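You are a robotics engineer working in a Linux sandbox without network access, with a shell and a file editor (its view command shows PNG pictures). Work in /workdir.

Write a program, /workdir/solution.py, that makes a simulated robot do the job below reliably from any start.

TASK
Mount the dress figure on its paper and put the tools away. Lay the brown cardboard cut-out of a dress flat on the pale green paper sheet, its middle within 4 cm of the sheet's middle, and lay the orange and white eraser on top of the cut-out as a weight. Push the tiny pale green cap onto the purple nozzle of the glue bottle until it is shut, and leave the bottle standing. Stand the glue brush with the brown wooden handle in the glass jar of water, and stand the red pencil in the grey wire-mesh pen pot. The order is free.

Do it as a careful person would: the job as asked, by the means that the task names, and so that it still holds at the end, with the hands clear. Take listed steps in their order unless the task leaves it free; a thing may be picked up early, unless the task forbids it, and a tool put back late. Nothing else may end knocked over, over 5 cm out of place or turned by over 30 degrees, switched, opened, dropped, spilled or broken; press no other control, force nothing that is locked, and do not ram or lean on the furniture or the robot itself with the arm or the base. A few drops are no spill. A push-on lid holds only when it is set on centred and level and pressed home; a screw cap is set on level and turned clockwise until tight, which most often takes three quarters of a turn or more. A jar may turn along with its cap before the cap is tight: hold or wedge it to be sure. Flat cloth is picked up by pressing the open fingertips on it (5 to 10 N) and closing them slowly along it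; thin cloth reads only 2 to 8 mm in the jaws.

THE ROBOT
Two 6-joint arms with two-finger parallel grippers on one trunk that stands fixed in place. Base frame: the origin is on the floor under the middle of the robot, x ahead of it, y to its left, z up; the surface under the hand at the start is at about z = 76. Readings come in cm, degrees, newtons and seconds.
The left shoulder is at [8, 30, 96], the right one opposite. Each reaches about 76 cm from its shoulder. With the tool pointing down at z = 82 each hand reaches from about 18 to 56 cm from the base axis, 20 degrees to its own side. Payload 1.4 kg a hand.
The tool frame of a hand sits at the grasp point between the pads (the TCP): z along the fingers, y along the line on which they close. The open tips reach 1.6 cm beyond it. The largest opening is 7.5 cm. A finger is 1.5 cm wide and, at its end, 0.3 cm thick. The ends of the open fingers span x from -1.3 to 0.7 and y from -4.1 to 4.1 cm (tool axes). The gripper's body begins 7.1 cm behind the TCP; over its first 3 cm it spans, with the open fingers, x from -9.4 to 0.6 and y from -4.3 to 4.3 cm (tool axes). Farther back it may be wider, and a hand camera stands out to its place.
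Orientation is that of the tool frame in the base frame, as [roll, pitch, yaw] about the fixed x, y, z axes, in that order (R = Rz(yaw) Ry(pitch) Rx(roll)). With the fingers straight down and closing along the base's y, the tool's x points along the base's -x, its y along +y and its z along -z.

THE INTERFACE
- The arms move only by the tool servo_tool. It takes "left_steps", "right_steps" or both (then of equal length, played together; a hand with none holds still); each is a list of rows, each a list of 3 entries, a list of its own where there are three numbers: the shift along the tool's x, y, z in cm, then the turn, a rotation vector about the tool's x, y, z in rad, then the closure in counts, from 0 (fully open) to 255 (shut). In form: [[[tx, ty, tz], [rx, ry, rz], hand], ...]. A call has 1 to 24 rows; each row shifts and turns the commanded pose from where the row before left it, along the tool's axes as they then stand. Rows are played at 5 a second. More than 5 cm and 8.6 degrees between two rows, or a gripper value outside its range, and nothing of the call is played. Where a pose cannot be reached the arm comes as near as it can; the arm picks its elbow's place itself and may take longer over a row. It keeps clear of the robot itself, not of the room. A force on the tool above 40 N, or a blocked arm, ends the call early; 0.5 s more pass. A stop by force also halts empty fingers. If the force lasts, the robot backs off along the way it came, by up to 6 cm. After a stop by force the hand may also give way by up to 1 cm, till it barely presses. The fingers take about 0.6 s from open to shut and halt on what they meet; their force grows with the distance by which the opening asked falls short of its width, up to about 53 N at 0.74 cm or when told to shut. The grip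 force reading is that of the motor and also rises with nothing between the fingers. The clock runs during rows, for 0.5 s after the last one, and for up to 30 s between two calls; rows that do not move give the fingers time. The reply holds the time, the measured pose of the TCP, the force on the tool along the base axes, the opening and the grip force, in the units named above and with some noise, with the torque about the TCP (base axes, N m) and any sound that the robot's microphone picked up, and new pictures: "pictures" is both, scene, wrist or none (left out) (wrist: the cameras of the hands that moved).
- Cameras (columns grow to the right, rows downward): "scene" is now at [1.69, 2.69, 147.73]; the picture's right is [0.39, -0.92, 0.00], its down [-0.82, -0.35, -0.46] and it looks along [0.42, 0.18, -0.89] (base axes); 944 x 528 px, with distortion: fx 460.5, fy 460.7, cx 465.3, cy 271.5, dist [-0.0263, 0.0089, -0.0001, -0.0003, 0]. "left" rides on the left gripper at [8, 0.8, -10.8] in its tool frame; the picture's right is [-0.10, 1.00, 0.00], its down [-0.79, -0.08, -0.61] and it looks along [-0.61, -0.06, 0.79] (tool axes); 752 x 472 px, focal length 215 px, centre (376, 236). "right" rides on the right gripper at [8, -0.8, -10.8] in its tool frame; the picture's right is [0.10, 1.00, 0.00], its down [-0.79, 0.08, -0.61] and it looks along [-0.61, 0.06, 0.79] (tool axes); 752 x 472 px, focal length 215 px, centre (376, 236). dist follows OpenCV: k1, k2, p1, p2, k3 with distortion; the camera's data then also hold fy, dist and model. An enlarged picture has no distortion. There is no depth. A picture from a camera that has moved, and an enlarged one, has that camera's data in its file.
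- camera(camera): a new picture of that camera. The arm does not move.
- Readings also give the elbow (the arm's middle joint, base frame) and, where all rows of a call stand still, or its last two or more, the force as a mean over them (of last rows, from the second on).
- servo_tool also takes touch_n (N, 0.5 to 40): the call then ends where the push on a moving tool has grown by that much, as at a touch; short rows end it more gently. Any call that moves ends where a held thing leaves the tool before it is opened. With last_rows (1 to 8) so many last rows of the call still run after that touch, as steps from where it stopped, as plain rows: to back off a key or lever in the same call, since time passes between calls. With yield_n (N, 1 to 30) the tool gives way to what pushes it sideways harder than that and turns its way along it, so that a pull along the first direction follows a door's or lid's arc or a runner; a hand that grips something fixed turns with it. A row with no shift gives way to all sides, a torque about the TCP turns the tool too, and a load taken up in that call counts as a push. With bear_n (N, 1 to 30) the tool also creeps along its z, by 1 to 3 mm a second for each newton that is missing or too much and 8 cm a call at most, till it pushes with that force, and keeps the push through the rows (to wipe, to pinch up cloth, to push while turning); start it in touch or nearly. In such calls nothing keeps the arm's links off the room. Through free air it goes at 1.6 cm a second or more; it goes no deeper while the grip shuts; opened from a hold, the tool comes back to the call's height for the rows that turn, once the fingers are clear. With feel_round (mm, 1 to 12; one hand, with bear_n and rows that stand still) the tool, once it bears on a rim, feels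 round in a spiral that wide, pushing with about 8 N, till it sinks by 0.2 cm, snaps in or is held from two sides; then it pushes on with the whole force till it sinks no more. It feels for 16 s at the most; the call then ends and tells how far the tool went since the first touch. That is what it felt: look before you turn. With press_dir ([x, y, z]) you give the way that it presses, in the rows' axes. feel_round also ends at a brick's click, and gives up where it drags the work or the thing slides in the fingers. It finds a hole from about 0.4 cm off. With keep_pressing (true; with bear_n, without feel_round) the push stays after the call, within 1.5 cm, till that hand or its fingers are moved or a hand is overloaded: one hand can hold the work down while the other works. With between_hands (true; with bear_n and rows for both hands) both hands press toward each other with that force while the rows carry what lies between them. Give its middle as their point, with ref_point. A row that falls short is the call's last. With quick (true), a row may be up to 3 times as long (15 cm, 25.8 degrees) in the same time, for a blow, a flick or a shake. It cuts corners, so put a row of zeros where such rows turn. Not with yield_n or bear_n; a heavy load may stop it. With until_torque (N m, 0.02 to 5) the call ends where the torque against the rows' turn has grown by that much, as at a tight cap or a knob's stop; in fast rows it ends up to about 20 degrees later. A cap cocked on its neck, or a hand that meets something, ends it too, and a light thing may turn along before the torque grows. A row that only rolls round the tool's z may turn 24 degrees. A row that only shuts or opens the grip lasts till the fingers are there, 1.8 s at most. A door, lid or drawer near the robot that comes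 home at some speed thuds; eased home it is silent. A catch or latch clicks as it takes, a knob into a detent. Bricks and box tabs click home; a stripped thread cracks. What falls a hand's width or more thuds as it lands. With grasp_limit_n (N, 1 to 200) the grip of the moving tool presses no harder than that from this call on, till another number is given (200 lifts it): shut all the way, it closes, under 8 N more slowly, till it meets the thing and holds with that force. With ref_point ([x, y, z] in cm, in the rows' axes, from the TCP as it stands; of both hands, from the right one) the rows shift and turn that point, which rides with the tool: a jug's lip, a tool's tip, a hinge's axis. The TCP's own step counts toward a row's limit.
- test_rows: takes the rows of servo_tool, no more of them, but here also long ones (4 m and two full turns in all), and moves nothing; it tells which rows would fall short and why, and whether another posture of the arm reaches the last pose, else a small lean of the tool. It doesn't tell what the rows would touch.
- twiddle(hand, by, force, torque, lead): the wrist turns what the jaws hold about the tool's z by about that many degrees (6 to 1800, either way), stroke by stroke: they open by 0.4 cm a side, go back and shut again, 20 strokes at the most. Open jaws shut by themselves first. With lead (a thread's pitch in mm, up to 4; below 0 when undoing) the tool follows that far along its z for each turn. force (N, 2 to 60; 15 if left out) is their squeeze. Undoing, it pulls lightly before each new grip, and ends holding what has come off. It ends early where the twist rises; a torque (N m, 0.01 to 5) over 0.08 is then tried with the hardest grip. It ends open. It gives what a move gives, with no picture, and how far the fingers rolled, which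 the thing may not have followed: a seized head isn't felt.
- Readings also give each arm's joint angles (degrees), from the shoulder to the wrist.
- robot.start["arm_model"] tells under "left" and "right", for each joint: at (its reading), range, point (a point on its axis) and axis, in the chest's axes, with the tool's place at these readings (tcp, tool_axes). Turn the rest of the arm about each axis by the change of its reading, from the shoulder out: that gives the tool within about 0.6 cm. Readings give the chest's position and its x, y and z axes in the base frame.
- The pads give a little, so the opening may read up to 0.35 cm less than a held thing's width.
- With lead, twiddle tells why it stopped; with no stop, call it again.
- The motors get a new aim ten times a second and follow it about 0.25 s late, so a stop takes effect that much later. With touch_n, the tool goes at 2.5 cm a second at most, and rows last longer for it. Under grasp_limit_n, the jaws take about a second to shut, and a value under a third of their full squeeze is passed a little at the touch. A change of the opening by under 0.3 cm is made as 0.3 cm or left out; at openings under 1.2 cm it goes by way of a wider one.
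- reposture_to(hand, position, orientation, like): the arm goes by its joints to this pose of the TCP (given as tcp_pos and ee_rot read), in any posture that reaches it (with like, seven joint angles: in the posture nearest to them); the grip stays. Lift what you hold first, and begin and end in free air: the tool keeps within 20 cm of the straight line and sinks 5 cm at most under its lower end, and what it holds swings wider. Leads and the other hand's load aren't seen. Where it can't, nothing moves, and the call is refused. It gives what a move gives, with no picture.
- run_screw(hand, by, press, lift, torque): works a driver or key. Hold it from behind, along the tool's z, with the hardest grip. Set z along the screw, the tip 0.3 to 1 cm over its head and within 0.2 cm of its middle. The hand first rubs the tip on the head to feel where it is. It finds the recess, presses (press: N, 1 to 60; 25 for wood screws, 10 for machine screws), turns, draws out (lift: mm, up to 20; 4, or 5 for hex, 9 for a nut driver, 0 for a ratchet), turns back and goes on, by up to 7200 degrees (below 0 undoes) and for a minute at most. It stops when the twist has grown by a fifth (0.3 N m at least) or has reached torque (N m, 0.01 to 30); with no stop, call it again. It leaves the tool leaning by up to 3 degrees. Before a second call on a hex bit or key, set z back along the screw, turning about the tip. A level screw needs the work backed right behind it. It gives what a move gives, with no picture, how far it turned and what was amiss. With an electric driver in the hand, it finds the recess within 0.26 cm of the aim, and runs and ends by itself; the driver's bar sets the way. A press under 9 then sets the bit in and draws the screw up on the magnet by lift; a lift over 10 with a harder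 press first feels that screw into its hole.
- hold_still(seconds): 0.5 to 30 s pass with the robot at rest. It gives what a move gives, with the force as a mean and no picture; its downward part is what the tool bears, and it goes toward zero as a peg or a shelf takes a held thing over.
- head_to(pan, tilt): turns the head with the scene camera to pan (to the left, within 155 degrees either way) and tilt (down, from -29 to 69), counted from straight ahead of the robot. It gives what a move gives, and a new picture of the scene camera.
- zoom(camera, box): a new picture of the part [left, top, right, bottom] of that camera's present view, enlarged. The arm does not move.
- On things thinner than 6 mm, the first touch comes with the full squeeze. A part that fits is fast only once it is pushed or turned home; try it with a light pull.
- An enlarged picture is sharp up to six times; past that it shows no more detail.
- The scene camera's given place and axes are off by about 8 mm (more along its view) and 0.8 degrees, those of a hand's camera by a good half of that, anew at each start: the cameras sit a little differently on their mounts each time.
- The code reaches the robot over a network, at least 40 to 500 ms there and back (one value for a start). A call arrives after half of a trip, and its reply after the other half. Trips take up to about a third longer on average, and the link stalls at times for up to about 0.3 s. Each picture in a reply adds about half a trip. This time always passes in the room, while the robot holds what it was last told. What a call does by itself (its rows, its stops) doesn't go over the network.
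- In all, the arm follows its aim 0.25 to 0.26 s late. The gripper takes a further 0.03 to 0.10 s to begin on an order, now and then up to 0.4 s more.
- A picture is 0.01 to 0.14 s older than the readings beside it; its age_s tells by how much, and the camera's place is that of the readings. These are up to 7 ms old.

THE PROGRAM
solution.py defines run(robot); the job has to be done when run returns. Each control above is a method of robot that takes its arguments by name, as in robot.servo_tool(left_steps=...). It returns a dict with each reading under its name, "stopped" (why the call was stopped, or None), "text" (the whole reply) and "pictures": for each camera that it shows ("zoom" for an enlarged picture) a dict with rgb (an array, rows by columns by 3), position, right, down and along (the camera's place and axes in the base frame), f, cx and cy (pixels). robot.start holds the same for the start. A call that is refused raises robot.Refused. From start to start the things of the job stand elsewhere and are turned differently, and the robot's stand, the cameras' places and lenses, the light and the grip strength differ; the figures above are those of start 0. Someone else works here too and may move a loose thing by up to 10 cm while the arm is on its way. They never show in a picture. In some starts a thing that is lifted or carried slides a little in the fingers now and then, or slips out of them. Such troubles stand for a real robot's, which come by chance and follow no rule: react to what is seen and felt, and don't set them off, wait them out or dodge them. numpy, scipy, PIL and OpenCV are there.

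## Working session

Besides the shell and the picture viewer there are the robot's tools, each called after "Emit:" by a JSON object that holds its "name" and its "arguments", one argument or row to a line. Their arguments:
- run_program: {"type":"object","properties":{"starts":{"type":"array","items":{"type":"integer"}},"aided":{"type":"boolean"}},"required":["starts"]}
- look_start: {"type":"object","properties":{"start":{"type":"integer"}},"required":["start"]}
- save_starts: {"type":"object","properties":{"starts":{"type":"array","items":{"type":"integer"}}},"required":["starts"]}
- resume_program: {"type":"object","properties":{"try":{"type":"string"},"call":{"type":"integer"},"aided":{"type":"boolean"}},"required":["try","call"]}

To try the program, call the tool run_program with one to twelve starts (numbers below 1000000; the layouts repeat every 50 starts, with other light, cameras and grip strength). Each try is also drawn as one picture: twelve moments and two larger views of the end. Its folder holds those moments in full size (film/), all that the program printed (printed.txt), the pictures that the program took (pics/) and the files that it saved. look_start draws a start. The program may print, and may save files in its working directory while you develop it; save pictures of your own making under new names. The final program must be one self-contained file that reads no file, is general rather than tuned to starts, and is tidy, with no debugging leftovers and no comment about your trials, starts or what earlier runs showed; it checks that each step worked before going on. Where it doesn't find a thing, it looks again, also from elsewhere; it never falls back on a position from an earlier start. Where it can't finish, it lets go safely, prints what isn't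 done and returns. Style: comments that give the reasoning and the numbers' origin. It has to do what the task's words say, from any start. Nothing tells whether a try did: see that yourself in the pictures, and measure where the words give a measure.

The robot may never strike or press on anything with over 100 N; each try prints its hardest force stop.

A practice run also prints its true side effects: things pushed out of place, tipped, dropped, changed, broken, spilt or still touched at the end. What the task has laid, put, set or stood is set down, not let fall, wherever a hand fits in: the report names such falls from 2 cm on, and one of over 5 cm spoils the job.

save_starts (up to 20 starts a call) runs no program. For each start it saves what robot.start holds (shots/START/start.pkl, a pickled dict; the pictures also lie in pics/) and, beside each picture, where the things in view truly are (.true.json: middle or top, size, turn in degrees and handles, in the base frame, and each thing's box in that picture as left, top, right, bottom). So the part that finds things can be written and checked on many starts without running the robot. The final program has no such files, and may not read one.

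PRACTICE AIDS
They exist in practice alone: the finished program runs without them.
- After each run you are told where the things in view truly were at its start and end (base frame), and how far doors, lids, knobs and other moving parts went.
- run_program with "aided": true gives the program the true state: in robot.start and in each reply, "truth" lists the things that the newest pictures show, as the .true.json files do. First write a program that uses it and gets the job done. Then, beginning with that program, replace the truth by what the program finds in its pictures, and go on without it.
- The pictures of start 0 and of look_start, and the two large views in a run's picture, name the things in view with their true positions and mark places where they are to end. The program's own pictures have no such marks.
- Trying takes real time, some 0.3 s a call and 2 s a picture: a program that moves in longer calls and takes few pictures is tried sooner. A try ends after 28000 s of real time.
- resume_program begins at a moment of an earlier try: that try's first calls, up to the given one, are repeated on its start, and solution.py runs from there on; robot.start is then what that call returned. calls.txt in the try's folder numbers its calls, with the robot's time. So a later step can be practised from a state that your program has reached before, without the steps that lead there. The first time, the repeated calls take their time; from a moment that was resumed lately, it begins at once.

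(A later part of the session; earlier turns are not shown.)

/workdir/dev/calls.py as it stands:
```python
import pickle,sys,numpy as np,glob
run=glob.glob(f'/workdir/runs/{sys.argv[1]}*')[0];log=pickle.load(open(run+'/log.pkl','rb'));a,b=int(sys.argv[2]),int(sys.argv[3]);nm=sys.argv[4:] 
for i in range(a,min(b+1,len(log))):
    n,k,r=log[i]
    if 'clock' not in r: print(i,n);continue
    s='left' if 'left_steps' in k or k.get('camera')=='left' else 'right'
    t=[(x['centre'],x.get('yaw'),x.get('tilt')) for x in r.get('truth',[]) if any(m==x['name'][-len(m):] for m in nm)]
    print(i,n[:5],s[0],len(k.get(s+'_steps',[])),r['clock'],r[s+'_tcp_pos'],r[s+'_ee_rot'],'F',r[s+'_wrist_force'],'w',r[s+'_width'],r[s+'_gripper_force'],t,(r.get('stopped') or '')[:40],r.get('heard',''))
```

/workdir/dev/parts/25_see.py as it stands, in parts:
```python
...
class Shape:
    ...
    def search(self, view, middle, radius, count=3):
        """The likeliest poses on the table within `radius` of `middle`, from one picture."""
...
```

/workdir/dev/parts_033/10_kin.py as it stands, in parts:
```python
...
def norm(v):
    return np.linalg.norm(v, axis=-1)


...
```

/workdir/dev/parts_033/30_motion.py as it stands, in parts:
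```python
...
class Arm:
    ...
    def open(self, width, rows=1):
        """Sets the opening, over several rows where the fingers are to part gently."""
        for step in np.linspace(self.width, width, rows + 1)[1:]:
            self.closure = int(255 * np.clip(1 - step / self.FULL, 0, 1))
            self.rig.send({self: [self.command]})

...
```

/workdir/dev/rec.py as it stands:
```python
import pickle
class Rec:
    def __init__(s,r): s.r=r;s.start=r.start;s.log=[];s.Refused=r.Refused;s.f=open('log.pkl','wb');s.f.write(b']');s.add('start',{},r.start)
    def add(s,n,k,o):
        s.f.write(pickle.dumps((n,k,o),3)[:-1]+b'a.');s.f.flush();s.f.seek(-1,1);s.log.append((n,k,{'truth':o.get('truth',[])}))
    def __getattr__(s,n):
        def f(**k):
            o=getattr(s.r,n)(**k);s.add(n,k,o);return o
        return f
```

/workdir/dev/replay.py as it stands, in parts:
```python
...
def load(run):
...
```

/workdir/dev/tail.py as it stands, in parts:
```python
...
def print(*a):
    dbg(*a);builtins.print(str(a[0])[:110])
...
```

View /tmp/z.png

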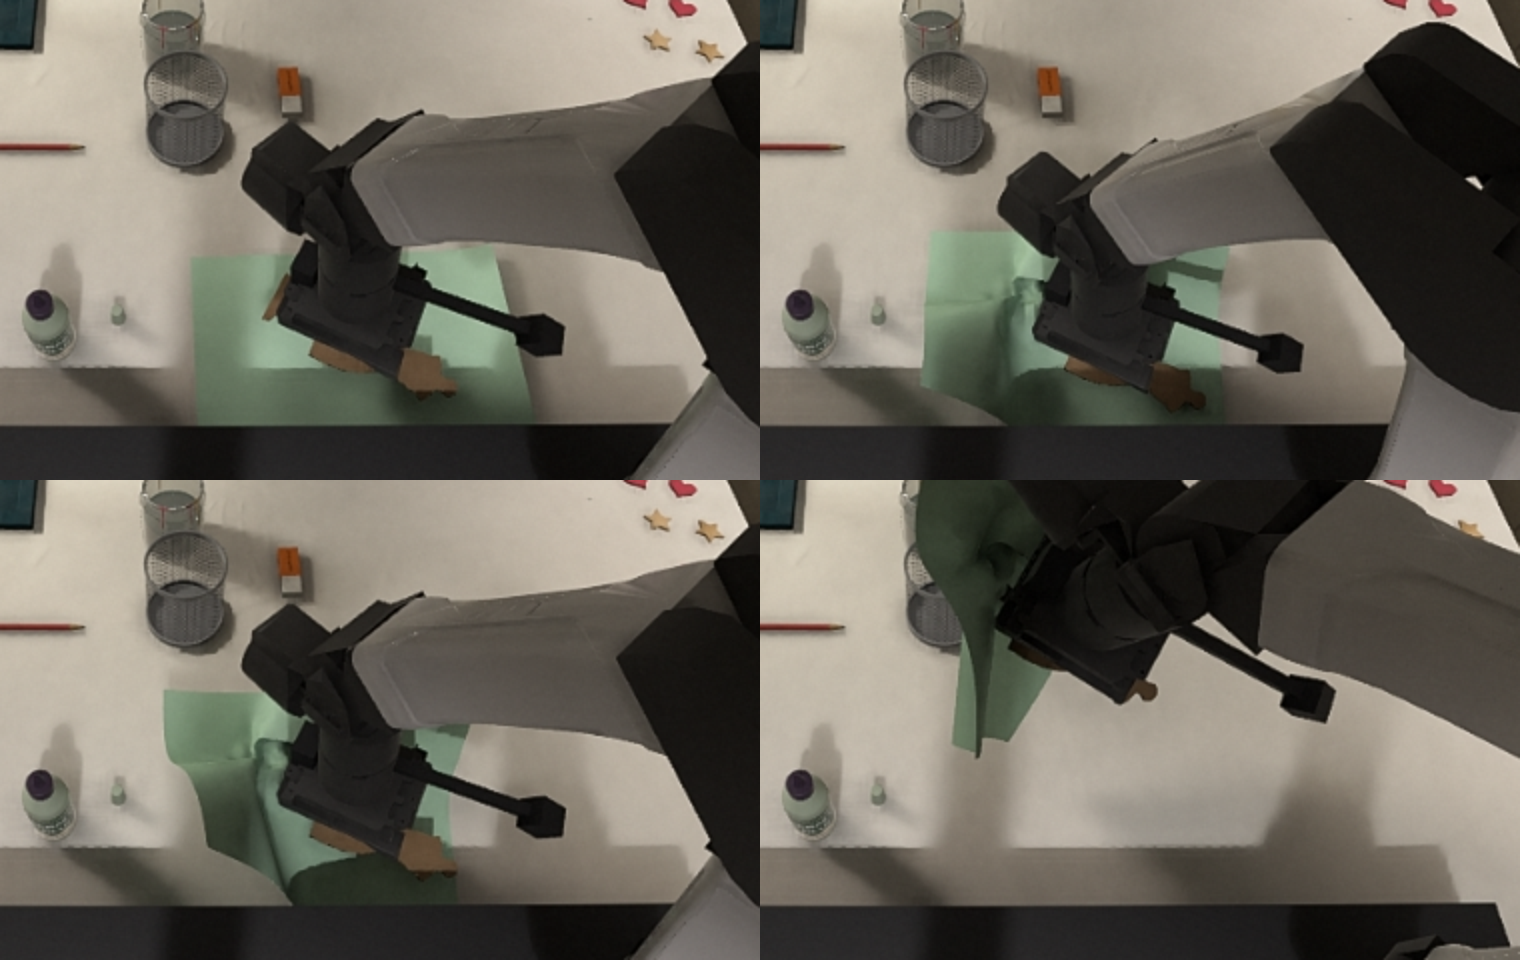

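```bash
cd /workdir; cat > /tmp/f.py <<'E'
import re,glob,numpy as np
np.set_printoptions(suppress=True,precision=2,linewidth=200)
for name,h in(('cut-out',.15),('eraser',0)):
    o=[]
    for f in sorted(glob.glob('/workdir/runs/0[23]*/debug.txt')):
        if f.split('/')[3][:3]<'023': continue
        for l in open(f):
            m=re.search(r'over '+name+r' .*bel \[(.*?)\] true \(\[(.*?)\], (.*?), (.*?)\) tgt \(',l)
            if m: o.append((float(m[2].split(',')[2])-h-float(m[1].split()[2]),float(m[4]),f.split('/')[3]))
    e=np.array([x[0] for x in o]);print(name,len(e),e.mean(),e.std(),np.percentile(e,[0,2,10,50,90,98,100]),'tilt',np.percentile([x[1] for x in o],[50,90,98,100]));print([(round(x[0],2),x[1],x[2]) for x in o if abs(x[0]-np.median(e))>.35])
E
python3 /tmp/f.py; cat > dev/paper.py <<'E'
import pickle,glob,sys,numpy as np
for run in [r for a in sys.argv[1:] for r in sorted(glob.glob(f'/workdir/runs/{a}*'))]:
    try: log=pickle.load(open(run+'/log.pkl','rb'))
    except Exception: continue
    last=None;o=[];zmax=0
    for i,(n,k,r) in enumerate(log):
        s=[t for t in r.get('truth',[]) if t['name']=='green paper sheet']
        if not s: continue
        z=np.sort(np.array(s[0]['corners'])[:,2]);c=np.array(s[0]['centre'])
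        if last is not None:
            d=np.abs(z-last[0]).max();m=np.linalg.norm(c[:2]-last[1][:2])
            if d>.45 or m>.45: o.append(f'{i}:z{d:.1f},m{m:.1f}')
        last=z,c
    if o: print(run[14:],*o[:9],'end',last[0].max())
E
python3 dev/paper.py 031 032 033 034 026 025; grep -v "^21 " runs/034_start454/debug.txt | cut -c1-190 | head -40
```

```text
cut-out 105 -0.036380952380958134 0.14591663510063863 [-0.55 -0.38 -0.19 -0.04  0.15  0.24  0.42] tilt [1.   1.   3.92 6.  ]
[(0.42, 2.0, '024_start302'), (-0.55, 5.0, '025_start314'), (0.31, 1.0, '030_start305'), (-0.41, 6.0, '033_start427')]
eraser 68 0.05367647058823496 0.25364927390444064 [-1.3  -0.36 -0.27  0.12  0.29  0.35  0.38] tilt [ 1.    7.    9.98 27.  ]
[(-0.33, 6.0, '025_start317'), (-0.29, 3.0, '025_start320'), (-1.3, 27.0, '026_start325'), (-0.37, 1.0, '031_start339'), (-0.35, 7.0, '031_start345'), (-0.32, 3.0, '033_start427'), (-0.28, 3.0, '034_start450'), (-0.25, 0.0, '034_start451'), (-0.26, 1.0, '034_start456')]
031_start339 65:z0.6,m0.0 end 77.2
032_start433 90:z1.2,m0.0 end 78.6
034_start453 33:z1.7,m0.2 35:z0.6,m0.1 36:z5.2,m4.6 37:z0.8,m0.0 38:z7.1,m0.3 41:z23.3,m10.5 42:z0.6,m0.1 43:z11.7,m0.4 44:z16.1,m0.7 end 85.5
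034_start454 157:z2.1,m0.1 end 79.4
026_start324 40:z0.0,m0.5 end 77.4
026_start331 76:z1.5,m0.1 78:z1.1,m0.1 80:z1.8,m0.1 81:z3.7,m0.1 82:z0.3,m0.8 84:z20.6,m9.8 87:z5.9,m6.9 88:z16.1,m2.0 89:z0.5,m0.0 end 79.7
026_start334 71:z0.0,m0.8 72:z0.0,m0.9 end 77.4
026_start368 80:z0.1,m31.1 81:z0.0,m3.8 end 77.4
025_start329 66:z0.0,m3.5 72:z0.1,m2.7 end 77.4
24    spot cut-out hand True 0.98/0.96 [ 42.73 -10.81  76.  ] ([44.0, -10.8, 76.2], 50.0, 0)
24   measure cut-out True
29 lifted cut-out r tilt1 w3.04 bel [ 42.45 -10.83  80.19] true ([43.8, -10.9, 80.2], 50.0, 1) tgt (array([22.91, -7.16, 76.  ]), ([24.0, -7.0, 76.2], None, None))
32    remains sheet 1.03
32   measure sheet True
32 over cut-out r tilt0 w3.04 bel [22.74 -7.29 79.94] true ([23.9, -7.1, 80.0], 179.0, 0) tgt (array([22.91, -7.16, 76.  ]), ([24.0, -7.0, 76.2], None, None))
37   lift_off [ 22.72 -10.35  77.8 ]
38    remains sheet 0.95
45    spot sheet 1 True 0.60/0.58 [22.34 -7.34 76.  ] ([23.4, -7.0, 76.1], None, None)
45    spot cut-out 1 True 0.94/0.94 [22.06 -7.59 76.  ] ([23.3, -7.3, 76.3], 180.0, 1)
45  plan WeighDown eraser 1.7 right
50    spot eraser hand True 1.00/0.96 [58.57 -4.68 76.6 ] ([58.2, -4.0, 76.6], 155.0, 0)
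50   measure eraser True
58 Looking again: stopped in row 7 (right hand): the held thing left the tool; the commanded pose is now the measured one
84    spot eraser 11 True 0.93/0.77 [57.82 -4.   76.6 ] ([57.8, -4.0, 76.6], 175.0, 0)
84  plan WeighDown eraser 1.5 right
89    spot eraser hand True 1.00/1.00 [58.47 -4.28 76.6 ] ([57.8, -4.0, 76.6], 175.0, 0)
89   measure eraser True
98 Looking again: stopped in row 6 (right hand): the held thing left the tool; the commanded pose is now the measured one
124    spot eraser 11 True 0.90/0.72 [58.72 -3.93 76.6 ] ([58.9, -3.8, 76.6], 176.0, 0)
124  plan WeighDown eraser 2.2 right
129    spot eraser hand False 0.00/0.00 [58.72 -3.93 76.6 ] ([62.0, 0.2, 76.6], 176.0, 0)
130    remains eraser nan
130   measure eraser False
130 Looking again: the eraser is not to be seen from above
133    spot eraser 1 True 0.91/0.77 [61.8  -0.13 76.6 ] ([62.0, 0.2, 76.6], 176.0, 0)
133  plan WeighDown eraser 2.7 right
138    spot eraser hand True 0.99/0.96 [62.62 -0.2  76.6 ] ([62.0, 0.2, 76.6], 176.0, 0)
138   measure eraser True
144 lifted eraser r tilt39 w2.13 bel [62.23 -0.45 80.61] true ([62.0, -0.2, 80.4], -169.0, 1) tgt (array([22.06, -7.59, 76.  ]), ([23.3, -7.3, 76.3], 180.0, 1))
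148    spot cut-out hand True 0.93/0.82 [21.94 -7.22 76.  ] ([23.3, -7.3, 76.3], 180.0, 1)
148   measure cut-out True
148 over eraser r tilt40 w2.13 bel [21.98 -6.76 80.84] true ([23.7, -7.5, 80.9], -46.0, 1) tgt (array([21.95, -7.22, 76.  ]), ([23.3, -7.3, 76.3], 180.0, 1))
154   lift_off [22.2  -7.11 78.13]
155    remains cut-out 1.15
162    spot cut-out 1 True 0.76/0.72 [22.13 -7.37 76.  ] ([23.3, -7.0, 76.2], -177.0, 0)
162    spot eraser 1 True 0.87/0.67 [21.58 -6.82 76.6 ] ([23.5, -7.1, 77.0], -38.0, 0)
162  plan CapBottle cap 0.0 left
167    spot cap hand True 0.95/0.93 [26.81 14.71 76.  ] 0.95/0.65 [26.57 15.71 76.75] ([28.0, 15.0, 77.1], -90.0, 0)
167   measure cap True
```

```bash
cd /workdir; python3 dev/calls.py 034_start454 148 159 eraser cut-out | cut -c1-230; python3 dev/calls.py 032_start433 82 92 eraser cut-out | cut -c1-230;  python3 dev/calls.py 034_start454 53 59 eraser | cut -c1-200; python3 dev/calls.py 034_start454 93 99 eraser | cut -c1-200; grep -v "^21 " runs/034_start450/debug.txt | grep "eraser\|cut-out" | cut -c1-200
```

```text
148 camera
149 servo r 7 284.1 [23.03, -5.51, 79.22] [-172.1, 39.8, -39.0] F [-1.2, -0.3, 1.6] w 2.13 13.8 [([23.3, -7.3, 76.3], 180.0, 1), ([23.5, -7.3, 77.8], -46.0, 1)]  
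150 servo r 6 286.0 [23.0, -5.38, 78.35] [-171.9, 40.4, -38.9] F [-0.3, -0.3, 3.4] w 2.13 13.3 [([23.3, -7.0, 76.2], -179.0, 0), ([23.4, -7.1, 76.9], -46.0, 0)]  
151 servo r 4 287.5 [22.99, -5.36, 78.32] [-171.9, 40.4, -38.9] F [-1.6, -0.6, 5.2] w 2.13 13.5 [([23.3, -7.0, 76.2], -179.0, 0), ([23.4, -7.1, 76.9], -46.0, 0)]  
152 servo r 4 288.9 [22.92, -5.4, 78.35] [-172.3, 40.4, -39.0] F [-0.3, -0.8, 3.3] w 2.13 13.2 [([23.3, -7.0, 76.2], -179.0, 0), ([23.4, -7.1, 76.9], -46.0, 0)]  
153 servo r 3 290.2 [22.86, -5.39, 78.5] [-172.3, 40.5, -39.1] F [2.0, 0.1, -1.7] w 2.13 13.2 [([23.3, -7.0, 76.3], -179.0, 0), ([23.3, -7.2, 77.0], -46.0, 0)]  
154 servo r 4 291.7 [22.75, -5.51, 78.42] [-172.6, 40.5, -39.3] F [-0.5, 0.1, -0.6] w 2.13 13.8 [([23.3, -7.0, 76.2], -178.0, 0), ([23.3, -7.2, 77.0], -46.0, 0)]  
155 camera
156 servo r 1 293.0 [22.68, -5.53, 78.42] [-172.9, 40.6, -39.5] F [-1.0, -1.0, -0.3] w 2.81 0.1 [([23.4, -7.1, 76.2], -177.0, 0), ([23.4, -7.3, 76.9], -41.0, 0)]  
157 servo r 1 293.9 [22.69, -5.53, 78.4] [-172.9, 40.4, -39.6] F [0.6, -0.8, 0.0] w 3.53 0.1 [([23.4, -7.0, 76.2], -177.0, 0), ([23.6, -7.0, 76.9], -36.0, 0)]  
158 servo r 8 296.2 [22.46, -5.63, 79.04] [-172.4, 40.3, -38.9] F [3.0, 1.6, -2.2] w 3.53 0.1 [([23.3, -7.0, 76.2], -177.0, 0), ([23.5, -7.1, 77.0], -38.0, 0)]  
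159 servo r 6 298.0 [22.43, -5.61, 82.5] [-172.0, 40.3, -39.4] F [1.2, 0.0, -3.4] w 3.53 0.0 [([23.3, -7.0, 76.2], -177.0, 0), ([23.5, -7.1, 77.0], -38.0, 0)]  
82 camera
83 servo r 6 208.9 [34.28, -13.54, 78.58] [-176.9, 38.8, -75.6] F [0.0, -1.4, 0.9] w 2.13 11.2 [([34.4, -11.9, 76.3], -2.0, 1), ([33.9, -12.6, 77.4], 100.0, 1)]  
84 servo r 6 211.0 [34.35, -13.31, 78.01] [-176.4, 39.7, -75.3] F [-1.5, -1.3, 5.4] w 2.13 11.4 [([34.5, -11.6, 76.2], -2.0, 0), ([34.0, -12.3, 76.9], 100.0, 0)]  
85 servo r 5 212.9 [34.45, -13.21, 77.97] [-176.3, 39.8, -75.5] F [-2.6, -1.9, 9.0] w 2.13 11.6 [([34.6, -11.5, 76.2], -2.0, 0), ([34.1, -12.2, 76.9], 100.0, 0)]  
86 servo r 4 215.2 [34.44, -13.21, 77.99] [-176.3, 39.8, -75.5] F [1.3, 0.0, 6.2] w 2.13 11.3 [([34.6, -11.5, 76.2], -2.0, 0), ([34.1, -12.2, 76.9], 100.0, 0)]  
87 servo r 3 216.7 [34.49, -13.16, 78.1] [-176.1, 40.0, -75.3] F [0.2, -0.7, -0.3] w 2.13 11.1 [([34.6, -11.6, 76.2], -2.0, 0), ([34.1, -12.1, 77.0], 100.0, 0)]  
88 servo r 4 218.4 [34.53, -13.13, 78.08] [-175.9, 40.0, -75.2] F [2.3, 0.2, 0.9] w 2.13 11.6 [([34.6, -11.6, 76.2], -2.0, 0), ([34.2, -12.1, 77.0], 100.0, 0)]  
89 servo r 1 219.6 [34.54, -13.17, 78.06] [-175.9, 40.0, -75.3] F [-1.0, -0.5, 2.4] w 2.83 0.0 [([34.5, -11.6, 76.2], -2.0, 0), ([34.2, -12.1, 76.9], 96.0, 0)]  
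90 servo r 1 220.7 [34.54, -13.17, 78.07] [-175.9, 40.0, -75.3] F [0.7, 0.6, 1.7] w 3.54 0.0 [([34.5, -11.5, 76.2], -2.0, 0), ([34.2, -11.8, 76.9], 97.0, 0)]  
91 servo r 7 223.0 [34.53, -13.14, 78.58] [-175.6, 39.0, -74.9] F [1.9, -0.6, -2.0] w 3.54 0.0 [([34.5, -11.4, 76.2], -2.0, 0), ([34.2, -11.8, 76.9], 97.0, 0)]  
92 servo r 6 225.1 [34.51, -13.23, 81.93] [-175.6, 39.2, -75.0] F [-1.1, -0.2, -2.5] w 3.54 0.0 [([34.5, -11.5, 76.2], -2.0, 0), ([34.2, -11.8, 76.9], 97.0, 0)]  
53 servo r 3 105.0 [59.08, -3.53, 79.21] [166.3, 24.3, 167.5] F [6.4, 4.4, 2.6] w 5.62 0.0 [([58.2, -4.0, 76.6], 155.0, 0)]  
54 servo r 3 106.3 [59.08, -3.53, 79.21] [166.3, 24.4, 167.5] F [7.5, 3.8, 1.8] w 5.62 0.1 [([58.2, -4.0, 76.6], 155.0, 0)]  
55 servo r 3 107.6 [59.1, -3.61, 79.19] [166.3, 24.3, 167.4] F [1.3, 0.0, 2.7] w 5.62 0.1 [([58.2, -4.0, 76.6], 155.0, 0)]  
56 servo r 3 108.8 [59.03, -3.61, 79.23] [166.0, 24.5, 167.3] F [-2.7, -1.1, 1.3] w 5.62 0.1 [([58.2, -4.0, 76.6], 155.0, 0)]  
57 servo r 4 112.5 [58.91, -3.67, 79.03] [166.3, 24.4, 167.4] F [-6.8, -2.5, 0.4] w 2.24 10.9 [([57.9, -4.1, 76.6], 169.0, 0)]  
58 servo r 7 115.5 [58.93, -3.66, 82.9] [166.7, 23.4, 167.7] F [-5.0, -1.8, -0.4] w 0.0 3.1 [([57.8, -4.0, 76.6], 175.0, 0)] stopped in row 7 (right hand): the held  
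59 servo r 4 117.0 [58.93, -3.66, 82.92] [166.7, 23.4, 167.7] F [-5.2, -1.5, -1.5] w 0.0 3.5 [([57.8, -4.0, 76.6], 175.0, 0)]  
93 servo r 4 177.1 [58.95, -3.16, 79.17] [167.6, 23.9, 173.0] F [-13.8, -7.4, 1.5] w 5.59 0.0 [([57.8, -4.0, 76.6], 175.0, 0)]  
94 servo r 3 178.6 [59.17, -3.26, 79.12] [167.6, 24.2, 172.8] F [-2.4, -0.4, 3.2] w 5.59 0.1 [([57.8, -4.0, 76.6], 175.0, 0)]  
95 servo r 4 180.0 [59.13, -3.12, 79.24] [167.2, 24.3, 172.7] F [8.1, 4.1, 1.1] w 5.59 0.1 [([57.8, -4.0, 76.6], 175.0, 0)]  
96 servo r 4 181.5 [59.18, -3.26, 79.23] [167.3, 24.4, 172.7] F [7.6, 3.9, 1.1] w 5.59 0.0 [([57.8, -4.0, 76.6], 175.0, 0)]  
97 servo r 4 185.2 [59.18, -3.29, 79.43] [167.3, 25.1, 172.8] F [-0.4, 1.0, 0.1] w 2.13 15.7 [([57.8, -3.9, 76.8], 176.0, 9)]  
98 servo r 6 188.1 [59.1, -2.96, 84.58] [166.0, 25.0, 172.4] F [5.5, 2.7, -0.6] w 0.0 42.6 [([58.9, -3.8, 76.6], 176.0, 0)] stopped in row 6 (right hand): the held  
99 servo r 4 189.5 [59.11, -3.07, 84.56] [166.0, 24.9, 172.4] F [1.3, 0.5, 1.1] w 0.0 43.1 [([58.9, -3.8, 76.6], 176.0, 0)]  
24    spot cut-out hand False 0.00/0.00 [ 56.75 -17.52  76.  ] ([58.2, -25.0, 76.2], -43.0, 0)
25    remains cut-out -0.03
25   measure cut-out False
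25 Looking again: the cut-out is not to be seen from above
27    spot cut-out 1 True 0.91/0.84 [ 58.23 -27.6   76.  ] ([58.5, -27.4, 76.2], -43.0, 0)
27  plan MountFigure cut-out 0.2 right
30    spot cut-out hand True 0.95/0.92 [ 58.19 -27.79  76.  ] ([58.5, -27.4, 76.2], -43.0, 0)
30   measure cut-out True
35 lifted cut-out r tilt0 w1.22 bel [ 58.01 -27.98  80.16] true ([58.4, -27.6, 80.1], -43.0, 1) tgt (array([33.5 , -7.06, 76.  ]), ([34.0, -7.0, 76.2], None, None))
37 over cut-out r tilt1 w1.22 bel [33.37 -6.99 79.97] true ([33.8, -7.1, 79.9], -60.0, 1) tgt (array([33.5 , -7.06, 76.  ]), ([34.0, -7.0, 76.2], None, None))
49    spot cut-out 1 True 0.95/0.91 [33.35 -7.29 76.05] ([33.6, -7.2, 76.3], -60.0, 1)
49  drag eraser 18.4 left [[-7.69  6.45  0.18]]
49  plan WeighDown eraser inf None
54    spot eraser hand True 0.99/0.48 [66.2   0.47 76.6 ] ([65.8, 2.2, 76.6], 81.0, 0)
54   measure eraser True
64    spot eraser 1 True 0.90/0.72 [57.77  5.36 76.6 ] ([58.1, 6.4, 76.6], 98.0, 0)
64  plan WeighDown eraser 2.4 left
69    spot eraser hand True 1.00/1.00 [57.92  4.38 76.6 ] ([58.1, 6.4, 76.6], 98.0, 0)
69   measure eraser True
73 lifted eraser l tilt40 w2.12 bel [57.76  4.65 80.32] true ([57.9, 6.6, 80.2], 97.0, 1) tgt (array([33.35, -7.29, 76.05]), ([33.6, -7.2, 76.3], -60.0, 1))
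75    spot cut-out hand True 0.49/0.45 [32.83 -7.66 76.05] ([33.6, -7.2, 76.3], -60.0, 1)
75   measure cut-out True
75 over eraser l tilt40 w2.12 bel [32.65 -7.67 80.98] true ([34.5, -6.3, 80.7], 41.0, 3) tgt (array([32.83, -7.66, 76.05]), ([33.6, -7.2, 76.3], -60.0, 1))
82    remains cut-out 1.09
89    spot cut-out 1 True 0.89/0.85 [33.54 -7.74 76.05] ([33.8, -7.7, 76.2], -61.0, 0)
89    spot eraser 1 True 0.97/0.85 [33.6  -6.37 76.6 ] ([34.2, -5.3, 76.9], 58.0, 0)
```

```bash
cd /workdir; wc -l dev/parts/*.py; cat dev/build.sh
```

```text
  178 dev/parts/10_kin.py
  305 dev/parts/20_calib.py
  207 dev/parts/25_see.py
  156 dev/parts/28_body.py
  220 dev/parts/30_motion.py
  372 dev/parts/35_plan.py
  237 dev/parts/40_scout.py
  206 dev/parts/50_job.py
 1881 total
#!/bin/bash
cd /workdir; cat dev/parts/*.py dev/rec.py dev/tail.py > solution.py; python3 -c "import ast;ast.parse(open('solution.py').read())"
```

```bash
cd /workdir; cat dev/parts/50_job.py | head -520
```

```text
# ---------------------------------------------------------------- the job

class Job:
    """Does the steps one by one, looking after each, and tries again what is not done."""

    TRIES = 7                           # for each step, counting the moves that only prepare it
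    EASY = 4.5                          # a plan that costs more is near a limit or an obstacle

    def __init__(self, robot):
        # The standing things are sought first, so that no part of theirs is taken for a small thing.
        self.things = things = [Thing(name) for name in ("bottle", "pot", "jar", "sheet", "cut-out", "eraser",
                                                         "pencil", "brush")] + [Thing("cap", "fallen cap")]
        bottle, pot, jar, sheet, figure, eraser, pencil, brush, cap = things
        self.rig = Rig(robot)
        self.scout = Scout(self.rig, things)
        self.mounting = MountFigure(figure, sheet, things)
        self.weighing = WeighDown(eraser, self.mounting, things)
        # The sticks come last, as they make the vessels taller.
        self.steps = [self.mounting, self.weighing, CapBottle(cap, bottle, things),
                      StandIn(pencil, pot, things), StandIn(brush, jar, things)]
        self.held = None                # (step, arm, hold) while a thing is in a hand

    def approach(self, thing, arm, hold, opening, leeway):
        """Brings the hand to 2 cm above its hold on a thing; returns the thing's pose that the hand goes by.

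        That is the pose as measured from above or, where the arm is at the end of its room,
        one that is up to `leeway` nearer to the pose planned for.
        """
        planned, shape = thing.pose, thing.shape
        tool = tool_at(planned, hold)
        arm.open(opening)
        arm.travel(Space(arm, self.things, opening), arm.chain.solve(tool.p + HOVER * UP, tool.R))
        if not self.scout.measure(thing, arm):
            thing.shown = np.inf
            raise Trouble(f"the {thing.name} is not to be seen from above")
        shares, turned = np.linspace(0, 1, 9)[:, None], rotvec(planned.R @ thing.R.T)
        places = Poses(thing.p + shares * (planned.p - thing.p), rot(shares * turned) @ thing.R)
        tools = tool_at(places, hold)
        costs = best_pose(Space(arm, [other for other in self.things if other is not thing], opening), tools, HOVER)
        off = norm(tools.p - tools.p[0]) / leeway
        best = np.argmin(np.where(off <= 1, costs + 3 * off, np.inf))
        if thing.shape is not shape or norm(turned) > rad(20) or not costs[best] < costs[-1] + 3:
            raise Trouble(f"the {thing.name} lies otherwise than planned for")
        arm.slide(tools.p[best] + 2.0 * UP, tools.R[best])
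        arm.settle(tools.p[best] + 2.0 * UP, 0.15, 0.7)
        thing.shown, thing.laid, thing.vessel = np.inf, False, None
        return places[best]

    def rake(self, thing, arm, holds):
        """Draws the fingertips through `holds`, bearing down with 2.5 N and pulling against 1.5 N of friction."""
        path = tool_at(self.approach(thing, arm, holds[0], 0.0, 1.0), holds)
        tool, path = path[0], path[1:]
        arm.touch_down(tool.p, tool.R)
        stroke = (path.p[-1] - tool.p) * [1, 1, 0]
        commands = arm.commands(arm.reach(path.p + (arm.pose[0] - tool.p) * UP, path.R), 0.2)
        self.rig.send({arm: list(commands + arm.lead(1.5 * unit(stroke) - 2.5 * UP))})
        thing.p = thing.p + stroke - 1.2 * unit(stroke)
        arm.slide(path.p[-1] + HOVER * UP, path.R[-1])

    def gripping(self, step, arm):
        return arm.closure == 255 and step.grip.widths[0] < arm.width < step.grip.widths[1]

    def carrying(self):
        """The room for the loaded arm. A flat thing is kept low where the way is known to be free."""
        step, arm, hold = self.held
        known = all(other.p is not None or other.fast for other in step.others)
        floor = TABLE + 3 if step.thing.shape.flat and known else Space.FLOOR
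        return Space(arm, step.others, arm.width, load_spheres(step.thing.shape, hold), floor)

    def pick(self, step, arm, hold):
        thing, grip = step.thing, step.grip
        tool = tool_at(self.approach(thing, arm, hold, grip.opening, 0.5), hold)
        if grip.touches:
            arm.touch_down(tool.p, tool.R)
            if step.on_sheet(tool):
                arm.lift_off()          # tips that bear on paper would bunch it up and take it along
        else:
            arm.slide(tool.p, tool.R, 0.15)
            arm.settle(tool.p, 0.15, 0.25)
        hold = held_at(Poses(*arm.pose), thing)
        hold.p[1] = 0                   # the jaws centre what they shut on
        arm.shut(grip.squeeze)
        if not self.gripping(step, arm):
            raise Trouble(f"the jaws did not close on the {thing.name}")
        self.held = step, arm, hold
        lifts = tool.p + np.outer([HOVER, LOW - thing.shape.level], UP)
        gaps = self.carrying().gaps(arm.reach(lifts, tool.R))[0]
        arm.slide(lifts[int(gaps[0] < min(0.8, gaps[1] - 0.3))], tool.R)

    def bring(self, step):
        """Carries the held thing to above its place, and returns the tool's pose for setting it down."""
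        thing, target = step.thing, step.target
        trusted = step.sheltered        # the plate and the arm hide that target, and each way in is a risk
        for _ in range(6):
            _, arm, hold = self.held
            tool = step.release(arm, hold)
            if not np.isfinite(tool.cost):
                raise Trouble(f"this hold does not take the {thing.name} to its place")
            space, above = self.carrying(), arm.reach(tool.p + step.rise * UP, tool.R)
            changed = None
            if thing.shape.stick and space.obscurity(above, hold) > Scout.DIM:
                self.scout.make_way(space, above, lambda q: space.obscurity(q, hold))
                changed = self.scout.slid(thing, arm, hold)
            if not changed:
                arm.travel(space, above, 0.7)
                arm.settle(tool.p + step.rise * UP, 0.25, 0.6)
                changed = self.scout.slid(thing, arm, hold)
            if not self.gripping(step, arm):
                raise Trouble(f"the {thing.name} has slipped out")
            if changed:
                self.held = step, arm, changed
                continue
            if target is None:
                return tool
            before = target.p
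            if not self.scout.measure(target, arm) and not trusted:      # it has been moved, or the arm hides it
                if not self.scout.refind(target, space):
                    raise Trouble(f"the {target.name} is not where it was")
                trusted = norm(target.p - before) < 1.2
            elif norm(target.p - before) < 1.2:
                return Poses(tool.p + target.p - before, tool.R)
        raise Trouble(f"the {thing.name} or its place keeps shifting")

    def put(self, step):
        """Sets the held thing down; it is let go only if it has come down well, and its target is still there."""
        thing, target = step.thing, step.target
        for attempt in range(3):
            tool = self.bring(step)
            _, arm, hold = self.held
            with contextlib.suppress(Trouble):
                if step.set_down(arm, tool) and (attempt > 0 or target is None or thing.fast or not (
                        self.scout.remains(target, arm) < 0.45 or self.scout.slid(thing, arm, hold))):
                    break
            arm.slide(tool.p + step.rise * UP, tool.R, 0.2)     # straight back, out of the vessel or off the nozzle
        else:
            raise Trouble(f"the {thing.name} does not go into its place")
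        thing.p, thing.R = None if thing.fast else tool.p + tool.R @ hold.p, tool.R @ hold.R
        thing.laid, thing.vessel = True, target if isinstance(step, StandIn) else None
        self.held = None
        step.leave(arm, tool)

    def work(self, step):
        """Does a step, or where that is hard a move that makes it easier."""
        arms, room = self.rig.arms, self.scout.room()
        if step is self.mounting and self.weighing.thing.p is not None and self.weighing.met():
            step = SetAside(self.weighing, arms, room)          # the figure is to be laid anew, under its weight
        if step.thing.shape.flat and min(step.grasp_costs(arm).min() for arm in arms) > self.EASY:
            cost, *rake = plan_rake(step, arms, room)
            if cost < step.plan(arms)[0] + 2:
                return self.rake(step.thing, *rake)
        cost, arm, hold = step.plan(arms)
        if cost > self.EASY and step.target:
            relay = SetAside(step, arms, room)
            other, *grasp = relay.plan(arms)
            if other < min(cost - 2, 20):
                step, (arm, hold) = relay, grasp
        if arm is None:
            raise Trouble(f"no arm can take the {step.thing.name} to its place")
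        self.pick(step, arm, hold)
        self.put(step)

    def let_go(self):
        """After trouble: sets down what is still held, and lifts the open hands off the table."""
        if self.held:
            step, arm, _ = self.held
            self.rig.send({arm: [arm.command]}, rest=3)         # jaws that have lost their thing need time to shut
            if self.gripping(step, arm):
                try:
                    self.put(SetAside(step, self.rig.arms, self.scout.room()))
                except Trouble:
                    p, R = arm.pose
                    if self.gripping(step, arm):
                        arm.touch_down(p, R, p[2] - TABLE)
            if self.held:
                self.held, step.thing.p = None, None
        for arm in self.rig.arms:
            p, R = arm.pose
            if arm.closure == 255:
                arm.open(min(arm.width + 2.5, arm.FULL), 2)
            if p[2] < TABLE + HOVER:
                arm.slide(p + 3 * UP, R)

    def do(self):
        tries, troubled = dict.fromkeys(self.steps, 0), False
        for _ in range((self.TRIES + 1) * len(self.steps)):
            try:
                if troubled:
                    troubled = False
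                    self.let_go()
                self.scout.review()
                due = [step for step in self.steps if step.ready() and not step.done() and tries[step] < self.TRIES]
                if not due:
                    break
                tries[due[0]] += 1
                self.work(due[0])
            except (Trouble, ValueError) as trouble:        # numpy's ValueError: nothing was left to choose from
                print(f"Looking again: {trouble}")
                troubled = True
        undone = [step.text for step in self.steps if not step.done()]
        print("Not done: " + "; ".join(undone) if undone else "Done: all five steps are checked.")


def run(robot):
    Job(robot).do()
```

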